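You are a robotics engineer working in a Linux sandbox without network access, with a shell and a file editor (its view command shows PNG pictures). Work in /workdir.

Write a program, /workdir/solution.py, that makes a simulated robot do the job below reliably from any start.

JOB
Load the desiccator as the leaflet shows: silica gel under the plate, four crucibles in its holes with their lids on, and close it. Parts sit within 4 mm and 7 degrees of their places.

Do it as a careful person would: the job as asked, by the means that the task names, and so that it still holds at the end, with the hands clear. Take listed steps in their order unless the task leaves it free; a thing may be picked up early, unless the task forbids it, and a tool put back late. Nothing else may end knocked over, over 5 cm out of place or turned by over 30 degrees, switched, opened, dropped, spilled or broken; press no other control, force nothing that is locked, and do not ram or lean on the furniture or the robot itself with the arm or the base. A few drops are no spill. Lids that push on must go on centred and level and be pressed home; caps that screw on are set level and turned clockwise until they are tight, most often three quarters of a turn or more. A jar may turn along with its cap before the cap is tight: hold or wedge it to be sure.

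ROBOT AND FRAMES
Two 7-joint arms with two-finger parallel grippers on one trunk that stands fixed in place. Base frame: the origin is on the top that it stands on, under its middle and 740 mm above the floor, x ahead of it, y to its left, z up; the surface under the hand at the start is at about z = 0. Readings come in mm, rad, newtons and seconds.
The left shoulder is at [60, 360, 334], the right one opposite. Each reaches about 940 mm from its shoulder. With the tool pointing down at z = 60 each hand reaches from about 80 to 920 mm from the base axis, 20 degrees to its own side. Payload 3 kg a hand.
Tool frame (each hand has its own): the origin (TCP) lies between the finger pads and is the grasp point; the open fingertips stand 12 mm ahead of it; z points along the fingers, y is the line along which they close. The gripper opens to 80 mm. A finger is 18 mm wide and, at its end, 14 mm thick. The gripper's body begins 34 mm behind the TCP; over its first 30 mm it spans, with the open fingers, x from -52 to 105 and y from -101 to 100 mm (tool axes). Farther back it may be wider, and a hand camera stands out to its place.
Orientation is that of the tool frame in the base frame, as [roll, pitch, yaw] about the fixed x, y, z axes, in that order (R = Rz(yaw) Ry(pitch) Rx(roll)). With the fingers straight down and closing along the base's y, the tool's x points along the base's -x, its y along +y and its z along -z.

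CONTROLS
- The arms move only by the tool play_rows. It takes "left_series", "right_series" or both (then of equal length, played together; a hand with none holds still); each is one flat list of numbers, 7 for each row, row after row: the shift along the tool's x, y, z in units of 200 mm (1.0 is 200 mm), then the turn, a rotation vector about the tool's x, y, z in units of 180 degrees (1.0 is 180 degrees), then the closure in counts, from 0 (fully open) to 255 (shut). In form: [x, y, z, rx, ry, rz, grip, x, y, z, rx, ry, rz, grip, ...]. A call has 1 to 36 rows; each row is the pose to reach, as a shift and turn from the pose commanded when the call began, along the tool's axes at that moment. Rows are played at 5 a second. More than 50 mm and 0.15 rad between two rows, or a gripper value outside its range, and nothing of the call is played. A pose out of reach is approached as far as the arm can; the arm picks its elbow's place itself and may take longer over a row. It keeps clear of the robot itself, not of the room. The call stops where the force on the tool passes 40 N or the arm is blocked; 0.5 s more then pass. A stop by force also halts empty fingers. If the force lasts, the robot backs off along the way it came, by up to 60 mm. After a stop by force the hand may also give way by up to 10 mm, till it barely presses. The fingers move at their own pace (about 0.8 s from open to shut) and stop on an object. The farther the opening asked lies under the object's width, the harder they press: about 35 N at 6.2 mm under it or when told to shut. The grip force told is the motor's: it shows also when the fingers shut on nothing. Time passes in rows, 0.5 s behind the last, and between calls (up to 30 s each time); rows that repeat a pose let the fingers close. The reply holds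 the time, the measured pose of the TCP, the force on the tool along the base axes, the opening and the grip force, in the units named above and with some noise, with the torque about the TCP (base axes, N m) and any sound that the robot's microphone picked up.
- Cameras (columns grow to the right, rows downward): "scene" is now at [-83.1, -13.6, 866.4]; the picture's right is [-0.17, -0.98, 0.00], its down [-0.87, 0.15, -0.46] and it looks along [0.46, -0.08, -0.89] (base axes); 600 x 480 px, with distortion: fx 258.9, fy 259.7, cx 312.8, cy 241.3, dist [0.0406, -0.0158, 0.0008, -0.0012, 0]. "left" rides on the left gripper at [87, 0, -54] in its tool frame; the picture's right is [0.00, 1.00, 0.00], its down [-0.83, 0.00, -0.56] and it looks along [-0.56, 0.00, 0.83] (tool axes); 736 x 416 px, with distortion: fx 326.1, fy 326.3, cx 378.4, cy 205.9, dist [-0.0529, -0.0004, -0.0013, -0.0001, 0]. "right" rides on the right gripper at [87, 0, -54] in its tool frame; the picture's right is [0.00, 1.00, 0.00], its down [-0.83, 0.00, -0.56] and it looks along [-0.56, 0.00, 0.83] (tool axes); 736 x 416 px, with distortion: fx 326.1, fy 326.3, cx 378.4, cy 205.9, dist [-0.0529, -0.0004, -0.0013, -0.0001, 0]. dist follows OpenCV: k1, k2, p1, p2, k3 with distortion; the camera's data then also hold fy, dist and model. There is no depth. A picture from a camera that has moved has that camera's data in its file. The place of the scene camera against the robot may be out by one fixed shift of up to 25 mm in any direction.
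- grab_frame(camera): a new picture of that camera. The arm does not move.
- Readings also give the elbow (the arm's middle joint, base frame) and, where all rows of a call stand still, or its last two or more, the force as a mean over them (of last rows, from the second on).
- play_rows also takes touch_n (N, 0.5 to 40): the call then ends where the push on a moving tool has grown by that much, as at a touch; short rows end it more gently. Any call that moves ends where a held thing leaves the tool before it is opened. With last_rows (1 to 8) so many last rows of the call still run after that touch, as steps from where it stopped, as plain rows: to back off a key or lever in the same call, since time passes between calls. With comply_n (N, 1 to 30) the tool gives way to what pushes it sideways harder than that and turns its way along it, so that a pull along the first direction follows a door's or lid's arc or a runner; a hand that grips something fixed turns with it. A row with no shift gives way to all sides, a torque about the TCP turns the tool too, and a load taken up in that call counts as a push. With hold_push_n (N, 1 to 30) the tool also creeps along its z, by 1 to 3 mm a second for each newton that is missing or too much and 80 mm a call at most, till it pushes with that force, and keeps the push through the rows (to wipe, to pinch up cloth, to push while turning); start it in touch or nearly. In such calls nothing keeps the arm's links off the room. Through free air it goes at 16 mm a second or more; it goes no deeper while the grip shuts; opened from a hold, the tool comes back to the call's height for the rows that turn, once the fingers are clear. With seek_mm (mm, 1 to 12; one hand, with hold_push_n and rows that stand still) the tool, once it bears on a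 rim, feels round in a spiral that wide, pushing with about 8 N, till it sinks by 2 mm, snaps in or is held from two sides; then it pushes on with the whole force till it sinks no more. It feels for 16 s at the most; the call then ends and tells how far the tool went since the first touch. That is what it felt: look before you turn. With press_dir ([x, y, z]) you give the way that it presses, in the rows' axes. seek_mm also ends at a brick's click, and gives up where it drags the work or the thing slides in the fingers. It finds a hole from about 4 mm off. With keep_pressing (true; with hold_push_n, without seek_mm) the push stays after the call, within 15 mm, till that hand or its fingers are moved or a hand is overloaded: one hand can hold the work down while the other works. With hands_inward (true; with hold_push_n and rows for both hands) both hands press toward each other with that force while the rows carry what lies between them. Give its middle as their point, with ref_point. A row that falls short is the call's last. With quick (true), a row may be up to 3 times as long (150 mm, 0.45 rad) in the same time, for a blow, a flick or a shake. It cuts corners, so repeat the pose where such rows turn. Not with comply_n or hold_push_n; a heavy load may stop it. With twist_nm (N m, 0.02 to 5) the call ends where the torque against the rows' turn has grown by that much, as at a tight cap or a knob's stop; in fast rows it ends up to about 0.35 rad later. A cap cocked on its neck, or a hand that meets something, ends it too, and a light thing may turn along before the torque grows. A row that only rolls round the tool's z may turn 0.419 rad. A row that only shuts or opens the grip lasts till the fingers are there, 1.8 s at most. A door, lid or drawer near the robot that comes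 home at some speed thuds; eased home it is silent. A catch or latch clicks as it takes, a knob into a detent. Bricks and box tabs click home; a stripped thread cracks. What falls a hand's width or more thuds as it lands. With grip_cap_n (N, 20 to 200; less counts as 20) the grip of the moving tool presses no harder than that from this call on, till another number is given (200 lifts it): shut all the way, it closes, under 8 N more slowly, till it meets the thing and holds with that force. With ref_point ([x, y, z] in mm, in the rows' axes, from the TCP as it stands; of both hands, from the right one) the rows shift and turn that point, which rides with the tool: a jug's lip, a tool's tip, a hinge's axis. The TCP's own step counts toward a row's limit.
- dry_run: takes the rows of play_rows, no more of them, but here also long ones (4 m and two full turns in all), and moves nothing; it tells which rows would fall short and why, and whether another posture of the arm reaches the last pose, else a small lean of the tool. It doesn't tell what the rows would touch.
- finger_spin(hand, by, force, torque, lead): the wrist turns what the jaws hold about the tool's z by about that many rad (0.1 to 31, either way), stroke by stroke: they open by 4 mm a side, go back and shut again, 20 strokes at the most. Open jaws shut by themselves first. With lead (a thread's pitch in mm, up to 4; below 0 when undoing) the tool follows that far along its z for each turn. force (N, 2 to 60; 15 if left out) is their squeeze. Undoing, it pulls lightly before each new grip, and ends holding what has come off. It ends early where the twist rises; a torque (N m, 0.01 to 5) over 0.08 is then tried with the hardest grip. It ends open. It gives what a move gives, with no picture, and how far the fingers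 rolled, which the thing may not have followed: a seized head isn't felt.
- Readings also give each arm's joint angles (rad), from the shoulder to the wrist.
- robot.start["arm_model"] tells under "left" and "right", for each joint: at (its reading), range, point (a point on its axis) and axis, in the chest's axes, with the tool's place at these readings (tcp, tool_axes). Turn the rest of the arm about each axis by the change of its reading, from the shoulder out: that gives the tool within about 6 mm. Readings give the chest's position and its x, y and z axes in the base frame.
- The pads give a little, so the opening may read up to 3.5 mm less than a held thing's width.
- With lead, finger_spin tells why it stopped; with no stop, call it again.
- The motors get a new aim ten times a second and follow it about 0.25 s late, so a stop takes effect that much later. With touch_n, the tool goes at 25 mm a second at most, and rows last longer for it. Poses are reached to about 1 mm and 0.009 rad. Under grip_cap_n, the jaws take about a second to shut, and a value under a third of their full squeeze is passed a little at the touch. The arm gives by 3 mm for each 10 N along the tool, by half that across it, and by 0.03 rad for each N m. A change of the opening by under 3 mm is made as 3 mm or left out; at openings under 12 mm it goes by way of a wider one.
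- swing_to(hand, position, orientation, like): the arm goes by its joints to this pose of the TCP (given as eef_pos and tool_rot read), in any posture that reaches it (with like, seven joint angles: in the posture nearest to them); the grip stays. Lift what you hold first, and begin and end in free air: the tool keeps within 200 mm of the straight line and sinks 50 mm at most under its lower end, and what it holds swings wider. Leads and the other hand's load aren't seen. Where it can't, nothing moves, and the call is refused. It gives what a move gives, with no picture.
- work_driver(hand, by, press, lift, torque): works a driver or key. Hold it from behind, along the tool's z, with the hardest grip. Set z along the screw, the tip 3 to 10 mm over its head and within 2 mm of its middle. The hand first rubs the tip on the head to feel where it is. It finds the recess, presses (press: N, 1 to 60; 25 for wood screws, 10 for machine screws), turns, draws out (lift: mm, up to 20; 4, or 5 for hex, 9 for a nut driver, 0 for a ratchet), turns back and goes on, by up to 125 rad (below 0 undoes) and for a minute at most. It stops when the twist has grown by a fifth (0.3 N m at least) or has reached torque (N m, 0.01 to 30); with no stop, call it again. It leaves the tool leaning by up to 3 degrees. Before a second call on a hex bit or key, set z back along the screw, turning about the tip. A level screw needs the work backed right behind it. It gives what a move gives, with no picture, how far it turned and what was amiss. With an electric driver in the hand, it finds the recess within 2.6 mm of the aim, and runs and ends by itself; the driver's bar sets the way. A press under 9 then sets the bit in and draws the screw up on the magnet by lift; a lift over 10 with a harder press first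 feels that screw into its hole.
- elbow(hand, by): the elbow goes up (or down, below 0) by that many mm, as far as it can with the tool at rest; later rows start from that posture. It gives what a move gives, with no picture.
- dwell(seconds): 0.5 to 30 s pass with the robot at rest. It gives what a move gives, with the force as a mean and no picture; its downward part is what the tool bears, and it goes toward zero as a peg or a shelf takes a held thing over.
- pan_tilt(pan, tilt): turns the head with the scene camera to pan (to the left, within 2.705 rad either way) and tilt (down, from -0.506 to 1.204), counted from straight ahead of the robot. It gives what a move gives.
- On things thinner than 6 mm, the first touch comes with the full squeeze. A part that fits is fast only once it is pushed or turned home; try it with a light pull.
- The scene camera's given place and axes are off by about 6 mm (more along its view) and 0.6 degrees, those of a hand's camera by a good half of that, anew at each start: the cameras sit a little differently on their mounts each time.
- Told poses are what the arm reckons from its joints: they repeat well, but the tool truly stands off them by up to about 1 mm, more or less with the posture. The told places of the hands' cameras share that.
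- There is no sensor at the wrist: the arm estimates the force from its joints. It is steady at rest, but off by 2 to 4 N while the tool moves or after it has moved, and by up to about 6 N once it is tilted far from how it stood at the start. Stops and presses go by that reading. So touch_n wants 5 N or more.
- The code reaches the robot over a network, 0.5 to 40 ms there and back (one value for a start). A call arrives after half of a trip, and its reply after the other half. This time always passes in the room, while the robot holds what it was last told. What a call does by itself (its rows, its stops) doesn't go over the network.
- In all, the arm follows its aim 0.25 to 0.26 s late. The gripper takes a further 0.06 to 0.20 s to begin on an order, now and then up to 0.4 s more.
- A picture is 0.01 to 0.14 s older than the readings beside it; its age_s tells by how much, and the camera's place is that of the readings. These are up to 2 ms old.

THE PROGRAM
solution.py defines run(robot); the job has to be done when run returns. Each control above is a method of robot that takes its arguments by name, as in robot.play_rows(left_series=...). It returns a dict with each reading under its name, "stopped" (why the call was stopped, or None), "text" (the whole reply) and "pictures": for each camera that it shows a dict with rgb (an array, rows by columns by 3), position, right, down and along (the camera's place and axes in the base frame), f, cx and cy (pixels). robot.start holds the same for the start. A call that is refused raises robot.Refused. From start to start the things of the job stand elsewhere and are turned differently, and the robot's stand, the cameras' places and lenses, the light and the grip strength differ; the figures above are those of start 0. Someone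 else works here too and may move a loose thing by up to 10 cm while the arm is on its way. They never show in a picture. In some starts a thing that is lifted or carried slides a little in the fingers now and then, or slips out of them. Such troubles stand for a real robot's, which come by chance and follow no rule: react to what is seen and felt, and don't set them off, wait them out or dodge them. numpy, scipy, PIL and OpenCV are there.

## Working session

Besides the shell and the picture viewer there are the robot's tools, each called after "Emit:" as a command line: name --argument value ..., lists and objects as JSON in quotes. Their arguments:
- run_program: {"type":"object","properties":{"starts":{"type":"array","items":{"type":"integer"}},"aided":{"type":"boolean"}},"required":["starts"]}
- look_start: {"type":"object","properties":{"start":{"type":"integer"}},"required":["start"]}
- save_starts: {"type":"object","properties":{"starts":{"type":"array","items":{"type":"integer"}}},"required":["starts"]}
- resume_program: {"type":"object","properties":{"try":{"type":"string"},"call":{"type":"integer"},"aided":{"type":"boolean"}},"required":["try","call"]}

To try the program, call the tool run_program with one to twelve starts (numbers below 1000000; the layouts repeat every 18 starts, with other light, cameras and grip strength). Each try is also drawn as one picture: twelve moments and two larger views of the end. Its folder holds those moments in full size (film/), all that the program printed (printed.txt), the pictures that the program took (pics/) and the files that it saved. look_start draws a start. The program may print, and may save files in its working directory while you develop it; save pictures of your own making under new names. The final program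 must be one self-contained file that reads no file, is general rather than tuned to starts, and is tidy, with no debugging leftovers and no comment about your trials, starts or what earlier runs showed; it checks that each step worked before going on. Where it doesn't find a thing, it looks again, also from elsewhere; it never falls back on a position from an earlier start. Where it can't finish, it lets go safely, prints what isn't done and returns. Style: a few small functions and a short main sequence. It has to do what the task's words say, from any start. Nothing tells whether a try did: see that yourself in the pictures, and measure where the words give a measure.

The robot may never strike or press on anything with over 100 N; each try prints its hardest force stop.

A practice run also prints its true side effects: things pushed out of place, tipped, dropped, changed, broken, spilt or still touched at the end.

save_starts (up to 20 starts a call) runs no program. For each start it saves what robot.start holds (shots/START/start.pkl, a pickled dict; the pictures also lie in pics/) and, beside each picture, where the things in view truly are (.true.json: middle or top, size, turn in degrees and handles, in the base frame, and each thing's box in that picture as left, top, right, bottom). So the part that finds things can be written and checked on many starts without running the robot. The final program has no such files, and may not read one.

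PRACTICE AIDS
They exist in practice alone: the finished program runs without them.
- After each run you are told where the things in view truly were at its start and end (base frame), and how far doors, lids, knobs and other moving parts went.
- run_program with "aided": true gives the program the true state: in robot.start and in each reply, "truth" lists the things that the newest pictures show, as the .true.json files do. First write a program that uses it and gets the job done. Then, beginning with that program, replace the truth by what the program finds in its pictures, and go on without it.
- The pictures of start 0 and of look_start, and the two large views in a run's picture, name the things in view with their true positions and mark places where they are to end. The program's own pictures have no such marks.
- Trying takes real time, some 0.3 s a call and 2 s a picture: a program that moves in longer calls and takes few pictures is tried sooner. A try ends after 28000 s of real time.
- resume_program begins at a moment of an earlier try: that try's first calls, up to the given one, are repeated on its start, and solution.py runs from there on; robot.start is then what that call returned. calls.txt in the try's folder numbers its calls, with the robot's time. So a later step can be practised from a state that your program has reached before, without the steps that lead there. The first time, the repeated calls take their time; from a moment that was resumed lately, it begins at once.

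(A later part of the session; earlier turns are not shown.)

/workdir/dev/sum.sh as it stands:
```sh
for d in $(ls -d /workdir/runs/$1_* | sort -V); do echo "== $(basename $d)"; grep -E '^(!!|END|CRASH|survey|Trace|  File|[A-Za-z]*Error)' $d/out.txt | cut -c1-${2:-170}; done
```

Emit:
run_program --starts '[247,248,250,251,252,253,254,257,260,267,278,296]' --aided true

```text
start 247: the program ran to its end; ended at 443 s after 323 calls; force stops 0; side effects: none; picture: runs/042_start247/film.png
truly, at the start (base frame, mm): glass desiccator middle [390.0, -39.0, 46.0], turned 94.0 degrees; silica gel tin middle [352.0, 331.0, 12.0], turned 19.0 degrees; porcelain plate middle [468.0, 185.0, 24.0], turned 106.0 degrees; crucible middle [268.0, 209.0, 19.0], turned 100.0 degrees; crucible lid middle [372.0, -455.0, 12.0], turned 20.0 degrees; crucible middle [92.0, 92.0, 19.0], turned 122.0 degrees; crucible lid middle [256.0, -210.0, 12.0], turned -48.0 degrees; crucible middle [472.0, 328.0, 19.0], turned 112.0 degrees; crucible lid middle [183.0, -22.0, 12.0], turned -9.0 degrees; crucible middle [369.0, 436.0, 19.0], turned -33.0 degrees; crucible lid middle [162.0, -274.0, 12.0], turned -28.0 degrees; desiccator lid middle [419.0, -253.0, 38.0], turned -89.0 degrees; leaflet middle [706.0, 69.0, 133.0], turned -96.0 degrees
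truly, at the end (base frame, mm): glass desiccator middle [390.0, -39.0, 46.0], turned 94.0 degrees; porcelain plate middle [391.0, -37.0, 66.0], turned -1.0 degrees; crucible lid middle [423.0, -3.0, 75.0], turned 125.0 degrees; crucible lid middle [358.0, -5.0, 75.0], turned -81.0 degrees; crucible lid middle [424.0, -70.0, 75.0], turned 83.0 degrees; crucible middle [358.0, -3.0, 50.0], turned 22.0 degrees; crucible lid middle [358.0, -70.0, 75.0], turned 149.0 degrees; desiccator lid middle [391.0, -40.0, 130.0], turned -89.0 degrees
The desiccator is loaded and closed.

start 248: the program ran to its end; ended at 526 s after 384 calls; force stops 0; side effects: none; picture: runs/042_start248/film.png
truly, at the start (base frame, mm): glass desiccator middle [370.0, -154.0, 46.0], turned 5.0 degrees; silica gel tin middle [141.0, 63.0, 12.0], turned -46.0 degrees; porcelain plate middle [468.0, 117.0, 24.0], turned 127.0 degrees; crucible middle [505.0, 322.0, 19.0], turned -126.0 degrees; crucible middle [203.0, -39.0, 19.0], turned 69.0 degrees; crucible lid middle [190.0, -136.0, 12.0], turned 99.0 degrees; crucible middle [230.0, 142.0, 19.0], turned -153.0 degrees; crucible lid middle [158.0, -230.0, 12.0], turned -64.0 degrees; crucible middle [262.0, 39.0, 19.0], turned -34.0 degrees; crucible lid middle [257.0, -511.0, 12.0], turned -90.0 degrees; desiccator lid middle [410.0, -406.0, 38.0], turned 93.0 degrees; leaflet middle [697.0, -116.0, 133.0], turned -91.0 degrees
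truly, at the end (base frame, mm): glass desiccator middle [370.0, -154.0, 46.0], turned 5.0 degrees; porcelain plate middle [368.0, -154.0, 66.0], turned 0.0 degrees; crucible lid middle [335.0, -187.0, 75.0], turned 118.0 degrees; crucible lid middle [401.0, -187.0, 75.0], turned -142.0 degrees; crucible lid middle [401.0, -121.0, 75.0], turned -48.0 degrees; crucible middle [401.0, -121.0, 50.0], turned 22.0 degrees; crucible lid middle [335.0, -122.0, 75.0], turned 142.0 degrees; desiccator lid middle [371.0, -153.0, 130.0], turned -148.0 degrees
The desiccator is loaded and closed.

start 250: the program ran to its end; ended at 462 s after 340 calls; force stops 0; side effects: none; picture: runs/042_start250/film.png
truly, at the start (base frame, mm): glass desiccator middle [333.0, -101.0, 46.0], turned 94.0 degrees; silica gel tin middle [117.0, -51.0, 12.0], turned -99.0 degrees; porcelain plate middle [527.0, 242.0, 24.0], turned 40.0 degrees; crucible middle [557.0, -152.0, 19.0], turned -94.0 degrees; crucible lid middle [299.0, 45.0, 12.0], turned -163.0 degrees; crucible middle [176.0, 218.0, 19.0], turned -143.0 degrees; crucible lid middle [143.0, -225.0, 12.0], turned 94.0 degrees; crucible middle [414.0, 59.0, 19.0], turned -20.0 degrees; crucible lid middle [186.0, -146.0, 12.0], turned -17.0 degrees; crucible middle [330.0, 188.0, 19.0], turned 66.0 degrees; crucible lid middle [509.0, -547.0, 12.0], turned 8.0 degrees; desiccator lid middle [448.0, -331.0, 38.0], turned 96.0 degrees; leaflet middle [706.0, -202.0, 133.0], turned -90.0 degrees
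truly, at the end (base frame, mm): glass desiccator middle [333.0, -100.0, 46.0], turned 93.0 degrees; porcelain plate middle [333.0, -98.0, 66.0], turned -95.0 degrees; crucible middle [369.0, -68.0, 51.0], turned 99.0 degrees; crucible lid middle [303.0, -63.0, 75.0], turned -80.0 degrees; crucible lid middle [368.0, -68.0, 75.0], turned 47.0 degrees; crucible lid middle [297.0, -127.0, 75.0], turned 53.0 degrees; crucible lid middle [363.0, -133.0, 75.0], turned -28.0 degrees; desiccator lid middle [334.0, -100.0, 130.0], turned 96.0 degrees
The desiccator is loaded and closed.

start 251: the program ran to its end; ended at 464 s after 343 calls; force stops 0; side effects: none; picture: runs/042_start251/film.png
truly, at the start (base frame, mm): glass desiccator middle [358.0, -78.0, 46.0], turned -13.0 degrees; silica gel tin middle [148.0, 134.0, 12.0], turned -87.0 degrees; porcelain plate middle [500.0, 209.0, 24.0], turned -92.0 degrees; crucible middle [350.0, 434.0, 19.0], turned 79.0 degrees; crucible lid middle [85.0, -210.0, 12.0], turned 30.0 degrees; crucible middle [315.0, 353.0, 19.0], turned -3.0 degrees; crucible lid middle [525.0, -55.0, 12.0], turned -51.0 degrees; crucible middle [194.0, 274.0, 19.0], turned 164.0 degrees; crucible lid middle [135.0, -119.0, 12.0], turned -87.0 degrees; crucible middle [588.0, 379.0, 19.0], turned 139.0 degrees; crucible lid middle [348.0, -467.0, 12.0], turned -148.0 degrees; desiccator lid middle [555.0, -445.0, 38.0], turned -180.0 degrees; leaflet middle [706.0, 26.0, 133.0], turned -94.0 degrees
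truly, at the end (base frame, mm): glass desiccator middle [358.0, -78.0, 46.0], turned -13.0 degrees; porcelain plate middle [356.0, -78.0, 66.0], turned 179.0 degrees; crucible lid middle [324.0, -111.0, 75.0], turned 89.0 degrees; crucible middle [389.0, -112.0, 50.0], turned 7.0 degrees; crucible lid middle [389.0, -45.0, 75.0], turned -36.0 degrees; crucible lid middle [389.0, -111.0, 75.0], turned -120.0 degrees; crucible lid middle [324.0, -45.0, 75.0], turned -147.0 degrees; desiccator lid middle [357.0, -78.0, 130.0], turned 30.0 degrees
The desiccator is loaded and closed.

start 252: the program ran to its end; ended at 498 s after 357 calls; force stops 0; side effects: none; picture: runs/042_start252/film.png
truly, at the start (base frame, mm): glass desiccator middle [354.0, -130.0, 46.0], turned 90.0 degrees; silica gel tin middle [500.0, -182.0, 12.0], turned -169.0 degrees; porcelain plate middle [409.0, 70.0, 24.0], turned 16.0 degrees; crucible middle [465.0, 332.0, 19.0], turned -85.0 degrees; crucible lid middle [98.0, -243.0, 12.0], turned -106.0 degrees; crucible middle [182.0, -22.0, 19.0], turned 146.0 degrees; crucible lid middle [181.0, -152.0, 12.0], turned 132.0 degrees; crucible middle [696.0, 93.0, 19.0], turned -38.0 degrees; crucible lid middle [417.0, -547.0, 12.0], turned 61.0 degrees; crucible middle [390.0, 217.0, 19.0], turned 111.0 degrees; desiccator lid middle [401.0, -343.0, 38.0], turned 82.0 degrees; leaflet middle [694.0, -199.0, 133.0], turned -93.0 degrees
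truly, at the end (base frame, mm): glass desiccator middle [354.0, -130.0, 46.0], turned 90.0 degrees; porcelain plate middle [355.0, -129.0, 66.0], turned -90.0 degrees; crucible lid middle [322.0, -162.0, 75.0], turned -31.0 degrees; crucible lid middle [388.0, -161.0, 75.0], turned -121.0 degrees; crucible lid middle [387.0, -97.0, 75.0], turned 151.0 degrees; crucible middle [322.0, -96.0, 51.0], turned 140.0 degrees; crucible lid middle [321.0, -97.0, 75.0], turned 127.0 degrees; desiccator lid middle [354.0, -130.0, 130.0], turned 82.0 degrees
The desiccator is loaded and closed.

start 253: the program ran to its end; ended at 461 s after 340 calls; force stops 0; side effects: none; picture: runs/042_start253/film.png
truly, at the start (base frame, mm): glass desiccator middle [367.0, -39.0, 46.0], turned 97.0 degrees; silica gel tin middle [150.0, 70.0, 12.0], turned 70.0 degrees; porcelain plate middle [463.0, 191.0, 24.0], turned 123.0 degrees; crucible middle [188.0, 157.0, 19.0], turned 2.0 degrees; crucible lid middle [177.0, -99.0, 12.0], turned -138.0 degrees; crucible middle [272.0, 311.0, 19.0], turned -144.0 degrees; crucible lid middle [304.0, -482.0, 12.0], turned -14.0 degrees; crucible middle [481.0, 349.0, 19.0], turned 78.0 degrees; crucible lid middle [198.0, -270.0, 12.0], turned 66.0 degrees; crucible middle [459.0, 417.0, 19.0], turned -11.0 degrees; crucible lid middle [322.0, -263.0, 12.0], turned -85.0 degrees; desiccator lid middle [455.0, -265.0, 38.0], turned 90.0 degrees; leaflet middle [694.0, -118.0, 133.0], turned -86.0 degrees
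truly, at the end (base frame, mm): glass desiccator middle [367.0, -39.0, 46.0], turned 97.0 degrees; porcelain plate middle [366.0, -40.0, 66.0], turned 90.0 degrees; crucible lid middle [398.0, -73.0, 75.0], turned -156.0 degrees; crucible lid middle [332.0, -8.0, 75.0], turned 153.0 degrees; crucible middle [332.0, -73.0, 51.0], turned -43.0 degrees; crucible lid middle [398.0, -7.0, 75.0], turned 51.0 degrees; crucible middle [332.0, -7.0, 50.0], turned -157.0 degrees; crucible lid middle [332.0, -73.0, 75.0], turned -100.0 degrees; desiccator lid middle [367.0, -39.0, 130.0], turned 90.0 degrees
The desiccator is loaded and closed.

start 254: the program ran to its end; ended at 429 s after 320 calls; force stops 0; side effects: none; picture: runs/042_start254/film.png
truly, at the start (base frame, mm): glass desiccator middle [496.0, -159.0, 46.0], turned -68.0 degrees; silica gel tin middle [484.0, 73.0, 12.0], turned -78.0 degrees; porcelain plate middle [258.0, 101.0, 24.0], turned -169.0 degrees; crucible middle [213.0, -77.0, 19.0], turned 138.0 degrees; crucible lid middle [674.0, -96.0, 12.0], turned 159.0 degrees; crucible middle [123.0, 130.0, 19.0], turned 94.0 degrees; crucible lid middle [803.0, 171.0, 12.0], turned -53.0 degrees; crucible middle [126.0, -206.0, 19.0], turned 123.0 degrees; crucible lid middle [777.0, -197.0, 12.0], turned -26.0 degrees; crucible middle [96.0, -107.0, 19.0], turned -120.0 degrees; crucible lid middle [811.0, -44.0, 12.0], turned 173.0 degrees; desiccator lid middle [653.0, 81.0, 38.0], turned 180.0 degrees; leaflet middle [412.0, 353.0, 133.0], turned -3.0 degrees
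truly, at the end (base frame, mm): glass desiccator middle [496.0, -159.0, 46.0], turned -68.0 degrees; porcelain plate middle [497.0, -159.0, 66.0], turned 90.0 degrees; crucible middle [464.0, -126.0, 51.0], turned -74.0 degrees; crucible lid middle [464.0, -127.0, 75.0], turned 54.0 degrees; crucible lid middle [531.0, -192.0, 75.0], turned -157.0 degrees; crucible middle [530.0, -126.0, 51.0], turned 79.0 degrees; crucible lid middle [530.0, -127.0, 75.0], turned 33.0 degrees; crucible middle [464.0, -193.0, 51.0], turned 136.0 degrees; crucible lid middle [465.0, -194.0, 75.0], turned -125.0 degrees; desiccator lid middle [495.0, -160.0, 130.0], turned -180.0 degrees
The desiccator is loaded and closed.

start 257: the program ran to its end; ended at 499 s after 381 calls; force stops 0; side effects: none; picture: runs/042_start257/film.png
truly, at the start (base frame, mm): glass desiccator middle [349.0, -54.0, 46.0], turned 83.0 degrees; silica gel tin middle [177.0, 140.0, 12.0], turned 71.0 degrees; porcelain plate middle [407.0, 196.0, 24.0], turned 85.0 degrees; crucible middle [206.0, 232.0, 19.0], turned -29.0 degrees; crucible lid middle [521.0, 47.0, 12.0], turned -5.0 degrees; crucible middle [283.0, 132.0, 19.0], turned -6.0 degrees; crucible lid middle [136.0, 6.0, 12.0], turned -77.0 degrees; crucible middle [627.0, 264.0, 19.0], turned 28.0 degrees; crucible lid middle [419.0, -397.0, 12.0], turned -174.0 degrees; crucible middle [219.0, 306.0, 19.0], turned -19.0 degrees; crucible lid middle [126.0, -190.0, 12.0], turned -108.0 degrees; desiccator lid middle [455.0, -265.0, 38.0], turned 90.0 degrees; leaflet middle [690.0, -95.0, 133.0], turned -91.0 degrees
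truly, at the end (base frame, mm): glass desiccator middle [349.0, -54.0, 46.0], turned 84.0 degrees; porcelain plate middle [347.0, -53.0, 66.0], turned -2.0 degrees; crucible lid middle [377.0, -87.0, 75.0], turned 145.0 degrees; crucible lid middle [315.0, -19.0, 75.0], turned 7.0 degrees; crucible middle [312.0, -85.0, 51.0], turned -98.0 degrees; crucible lid middle [311.0, -85.0, 75.0], turned 152.0 degrees; crucible middle [315.0, -19.0, 51.0], turned 128.0 degrees; crucible lid middle [380.0, -22.0, 75.0], turned -169.0 degrees; desiccator lid middle [348.0, -53.0, 130.0], turned 86.0 degrees
The desiccator is loaded and closed.

start 260: the program ran to its end; ended at 1189 s after 895 calls; force stops 0; side effects: none; picture: runs/042_start260/film.png
truly, at the start (base frame, mm): glass desiccator middle [251.0, -141.0, 46.0], turned -88.0 degrees; silica gel tin middle [182.0, 46.0, 12.0], turned -49.0 degrees; porcelain plate middle [449.0, 113.0, 24.0], turned 178.0 degrees; crucible middle [398.0, -16.0, 19.0], turned 137.0 degrees; crucible lid middle [521.0, -129.0, 12.0], turned -2.0 degrees; crucible middle [611.0, 198.0, 19.0], turned -92.0 degrees; crucible lid middle [423.0, -145.0, 12.0], turned 131.0 degrees; crucible middle [223.0, 174.0, 19.0], turned 64.0 degrees; crucible lid middle [269.0, -374.0, 12.0], turned -91.0 degrees; crucible middle [313.0, 256.0, 19.0], turned 126.0 degrees; crucible lid middle [175.0, -294.0, 12.0], turned 39.0 degrees; desiccator lid middle [441.0, -363.0, 38.0], turned 93.0 degrees; leaflet middle [684.0, -88.0, 133.0], turned -93.0 degrees
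truly, at the end (base frame, mm): glass desiccator middle [264.0, -104.0, 46.0], turned -95.0 degrees; porcelain plate middle [263.0, -102.0, 66.0], turned 180.0 degrees; crucible lid middle [296.0, -136.0, 75.0], turned 82.0 degrees; crucible middle [230.0, -69.0, 50.0], turned -143.0 degrees; crucible lid middle [228.0, -135.0, 75.0], turned 10.0 degrees; crucible lid middle [229.0, -69.0, 75.0], turned 164.0 degrees; crucible middle [230.0, -135.0, 50.0], turned -128.0 degrees; crucible lid middle [296.0, -71.0, 75.0], turned 30.0 degrees; desiccator lid middle [265.0, -103.0, 130.0], turned 72.0 degrees
The desiccator is loaded and closed.

start 267: the program ran to its end; ended at 608 s after 448 calls; force stops 1, the hardest at 40 N; side effects: none; picture: runs/042_start267/film.png
truly, at the start (base frame, mm): glass desiccator middle [285.0, -141.0, 46.0], turned 91.0 degrees; silica gel tin middle [101.0, -50.0, 12.0], turned -52.0 degrees; porcelain plate middle [379.0, 54.0, 24.0], turned 93.0 degrees; crucible middle [251.0, 135.0, 19.0], turned -114.0 degrees; crucible lid middle [125.0, -148.0, 12.0], turned -136.0 degrees; crucible middle [600.0, 167.0, 19.0], turned 48.0 degrees; crucible lid middle [303.0, -547.0, 12.0], turned 118.0 degrees; crucible middle [338.0, 281.0, 19.0], turned -19.0 degrees; crucible lid middle [216.0, -335.0, 12.0], turned 97.0 degrees; crucible middle [132.0, 120.0, 19.0], turned 36.0 degrees; desiccator lid middle [391.0, -375.0, 38.0], turned 75.0 degrees; leaflet middle [644.0, -144.0, 133.0], turned -87.0 degrees
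truly, at the end (base frame, mm): glass desiccator middle [285.0, -141.0, 46.0], turned 91.0 degrees; porcelain plate middle [283.0, -141.0, 66.0], turned 0.0 degrees; crucible lid middle [316.0, -174.0, 75.0], turned 28.0 degrees; crucible lid middle [316.0, -109.0, 75.0], turned -45.0 degrees; crucible middle [316.0, -108.0, 51.0], turned 41.0 degrees; crucible lid middle [251.0, -108.0, 75.0], turned -158.0 degrees; crucible lid middle [251.0, -174.0, 75.0], turned -161.0 degrees; desiccator lid middle [286.0, -142.0, 130.0], turned -165.0 degrees
The desiccator is loaded and closed.

start 278: the program ran to its end; ended at 516 s after 375 calls; force stops 0; side effects: none; picture: runs/042_start278/film.png
truly, at the start (base frame, mm): glass desiccator middle [251.0, -141.0, 46.0], turned -88.0 degrees; silica gel tin middle [182.0, 46.0, 12.0], turned -49.0 degrees; porcelain plate middle [449.0, 113.0, 24.0], turned 178.0 degrees; crucible middle [398.0, -16.0, 19.0], turned 137.0 degrees; crucible lid middle [521.0, -129.0, 12.0], turned -2.0 degrees; crucible middle [611.0, 198.0, 19.0], turned -92.0 degrees; crucible lid middle [423.0, -145.0, 12.0], turned 131.0 degrees; crucible middle [223.0, 174.0, 19.0], turned 64.0 degrees; crucible lid middle [269.0, -374.0, 12.0], turned -91.0 degrees; crucible middle [313.0, 256.0, 19.0], turned 126.0 degrees; crucible lid middle [175.0, -294.0, 12.0], turned 39.0 degrees; desiccator lid middle [441.0, -363.0, 38.0], turned 93.0 degrees; leaflet middle [684.0, -88.0, 133.0], turned -93.0 degrees
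truly, at the end (base frame, mm): glass desiccator middle [276.0, -107.0, 46.0], turned -88.0 degrees; porcelain plate middle [274.0, -106.0, 66.0], turned 91.0 degrees; crucible lid middle [307.0, -139.0, 75.0], turned 103.0 degrees; crucible lid middle [240.0, -73.0, 75.0], turned -19.0 degrees; crucible middle [307.0, -72.0, 51.0], turned 127.0 degrees; crucible lid middle [307.0, -72.0, 75.0], turned 167.0 degrees; crucible lid middle [241.0, -139.0, 75.0], turned -127.0 degrees; desiccator lid middle [275.0, -107.0, 130.0], turned 63.0 degrees
The desiccator is loaded and closed.

start 296: the program ran to its end; ended at 468 s after 346 calls; force stops 0; side effects: none; picture: runs/042_start296/film.png
truly, at the start (base frame, mm): glass desiccator middle [251.0, -141.0, 46.0], turned -88.0 degrees; silica gel tin middle [181.0, 46.0, 12.0], turned -49.0 degrees; porcelain plate middle [449.0, 113.0, 24.0], turned 178.0 degrees; crucible middle [398.0, -16.0, 19.0], turned 137.0 degrees; crucible lid middle [521.0, -129.0, 12.0], turned -2.0 degrees; crucible middle [611.0, 198.0, 19.0], turned -92.0 degrees; crucible lid middle [423.0, -145.0, 12.0], turned 131.0 degrees; crucible middle [223.0, 174.0, 19.0], turned 64.0 degrees; crucible lid middle [269.0, -374.0, 12.0], turned -91.0 degrees; crucible middle [313.0, 256.0, 19.0], turned 126.0 degrees; crucible lid middle [175.0, -294.0, 12.0], turned 39.0 degrees; desiccator lid middle [441.0, -363.0, 38.0], turned 93.0 degrees; leaflet middle [684.0, -88.0, 133.0], turned -93.0 degrees
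truly, at the end (base frame, mm): glass desiccator middle [261.0, -103.0, 46.0], turned -89.0 degrees; porcelain plate middle [260.0, -105.0, 66.0], turned 90.0 degrees; crucible lid middle [294.0, -138.0, 75.0], turned 101.0 degrees; crucible lid middle [228.0, -72.0, 75.0], turned -107.0 degrees; crucible middle [293.0, -72.0, 50.0], turned 128.0 degrees; crucible lid middle [294.0, -72.0, 75.0], turned 163.0 degrees; crucible lid middle [227.0, -138.0, 75.0], turned 167.0 degrees; desiccator lid middle [261.0, -104.0, 130.0], turned 93.0 degrees
The desiccator is loaded and closed.
```

```bash
cd /workdir && bash dev/sum.sh 042 170 | grep -v "^survey t6"; python dev/judge.py 042
```

```text
== 042_start247
END placed 11 t443 real 487 cpu 31 {'play_rows': 200, 'swing_to': 153, 'dry_run': 5, 'pic': 50} pics 65
== 042_start248
!! Refused it found no way there; nothing moved put_in/reach/call [142.   62.7 145.8] t91 pic 13 call 62
!! Setback a part slipped out of the fingers fetch/pick:plate/call [467.6 117.8 163. ] t119 pic 17 call 83
survey t148 12 pic 23 call 110  []
!! miss lower crucible dz 43.0 touch held [-0.7  0.2 34.8] [ 0.8 -0.4] (array([ 0.1, -0.1,  0.6]), 1)
END placed 11 t526 real 568 cpu 35 {'play_rows': 234, 'swing_to': 184, 'dry_run': 7, 'pic': 58} pics 77
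== 042_start250
END placed 11 t462 real 526 cpu 36 {'play_rows': 216, 'swing_to': 159, 'dry_run': 4, 'pic': 54} pics 68
== 042_start251
!! close_in cover [ 496.1 -438.6    0. ] None pic 63
!! close_in cover [ 470.1 -436.4    0. ] None pic 64
END placed 11 t464 real 498 cpu 28 {'play_rows': 211, 'swing_to': 162, 'dry_run': 6, 'pic': 53} pics 69
== 042_start252
END placed 11 t498 real 561 cpu 42 {'play_rows': 224, 'swing_to': 174, 'dry_run': 6, 'pic': 53} pics 71
== 042_start253
END placed 11 t461 real 511 cpu 26 {'play_rows': 217, 'swing_to': 167, 'dry_run': 5, 'pic': 51} pics 68
== 042_start254
END placed 11 t429 real 490 cpu 23 {'play_rows': 209, 'swing_to': 150, 'dry_run': 6, 'pic': 49} pics 65
== 042_start257
!! Setback a part slipped out of the fingers fetch/pick:tin/call [175.6 139.8  96.9] t85 pic 13 call 60
survey t112 12 pic 19 call 86  []
!! close_in plate [433.1 237.7   0. ] None pic 25
!! miss lower lid dz 3.1 touch held [-0.3  0.3 24.1] [ 2.3 -0.1] (array([ 0.4, -0.3,  0.6]), 0)
!! miss lower cover dz 4.1 touch held [ 0.6  0.  69.6] [-0.1  0.3] (array([0.2, 0.3, 0.2]), 0)
END placed 11 t499 real 544 cpu 34 {'play_rows': 223, 'swing_to': 178, 'dry_run': 7, 'pic': 55} pics 77
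== 042_start260
!! slid lid [ 175.7 -293.2    0. ] [ 260.4 -103.8    0. ] (array([-0.6,  1.2,  0. ]), 0)
!! no sits 0 tin [-5.2  7.5  0. ] tilt 0 true [-5.  7.] 0 pic 18
!! centred [-0.1 -0.9  6. ]
!! miss lower lid dz 7.1 touch held [10.2 -0.2 24.1] [-26.2  -0.1] (array([-3.5, -0. , -6.9]), 0)
!! miss lower cover dz 7.2 touch held [-0.6 -0.4 70.1] [0.3 0.2] (array([  1.4,   0.7, -10. ]), 0)
!! miss lower cover dz 5.1 touch held [-0.6 -0.4 70.1] [0.3 0.2] (array([ 3.4,  0.5, -7.7]), 1)
!! Jolt  sits:cover [ 265.  -103.7  234.9] t516 pic 75 call 383
!! close_in crucible [ 226.9 -133.9   33.7] touch pic 92
!! close_in crucible [232.3 -65.6  33.1] touch pic 96
survey t871 12 pic 113 call 658  []
END placed 11 t1189 real 1158 cpu 57 {'play_rows': 534, 'swing_to': 393, 'dry_run': 10, 'pic': 103} pics 161
== 042_start267
!! close_in tin [101.5 -49.3   0. ] None pic 13
!! close_in tin [176.2 -38.4   0. ] None pic 14
!! no sits 3 crucible [0.3 2.1 0.6] tilt 6 true [ 0.6 -0.1] 5 pic 34
!! Refused it found no way there; nothing moved put_in/reach/call [ 434.1 -441.2  173.6] t463 pic 61 call 335
!! Refused it found no way there; nothing moved put_in/reach/call [ 440.7 -208.2  152.9] t465 pic 61 call 337
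!! Refused it found no way there; nothing moved fetch/pick:lid/reach/call [584.  351.1 513.2] t486 pic 63 call 352
!! Refused it found no way there; nothing moved fetch/pick:lid/reach/call [552.2 -59.6 372.3] t488 pic 63 call 354
!! STOP play_rows stopped in row 1 (left hand): the force on the tool passed its limit at 40 N (the readings fetch/pick:lid [ 215.2 -335.6   23.8] t497
END placed 11 t608 real 677 cpu 45 {'play_rows': 255, 'swing_to': 235, 'dry_run': 6, 'pic': 62} pics 82
== 042_start278
!! slid lid [ 175.4 -293.6    0. ] [ 276.6 -107.6    0. ] (array([ 0.6, -0.6,  0. ]), 0)
END placed 11 t516 real 587 cpu 44 {'play_rows': 240, 'swing_to': 185, 'dry_run': 5, 'pic': 55} pics 73
== 042_start296
!! slid lid [ 175.3 -294.6    0. ] [ 262.5 -104.     0. ] (array([ 0.5, -1. ,  0. ]), 0)
!! miss lower lid dz 28.9 touch held [-0.7 -0.1 24.2] [ 1.4 -0.6] (array([1.1, 0.2, 0. ]), 0)
!! close_in lid [431.8 -54.    0. ] None pic 58
END placed 11 t468 real 530 cpu 37 {'play_rows': 220, 'swing_to': 165, 'dry_run': 5, 'pic': 54} pics 70
tin 12 mm [1.4 2.2 2.2] deg [0. 0. 0.]
plate 12 mm [2.  2.2 2.2] deg [0. 0. 0.]
cover 12 mm [1.2 1.4 1.4] deg [0. 0. 0.]
cr 12 mm [0.8 1.1 1.2] deg [1. 2. 2.]
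lid 12 mm [1.6 2.2 2.3] deg [1. 2. 2.]
```

```bash
cd /workdir && ls && wc -l src/*.py && cat dev/build.sh && ls runs | tail -15
```

```text
dev
old
pics
runs
shots
solution.py
src
start0
tmp.png
   19 src/00_head.py
  125 src/10_parts.py
   95 src/20_kin.py
  236 src/25_vision.py
  202 src/30_arms.py
  123 src/40_bench.py
  405 src/50_job.py
 1205 total
cd /workdir; if [ "$1" = final ]; then cat src/*.py > solution.py; else cat src/*.py dev/trace.py > solution.py; fi; python -c "import solution" && wc -l src/*.py | tail -1
040_start8
040_start9
041_start249
042_start247
042_start248
042_start250
042_start251
042_start252
042_start253
042_start254
042_start257
042_start260
042_start267
042_start278
042_start296
```

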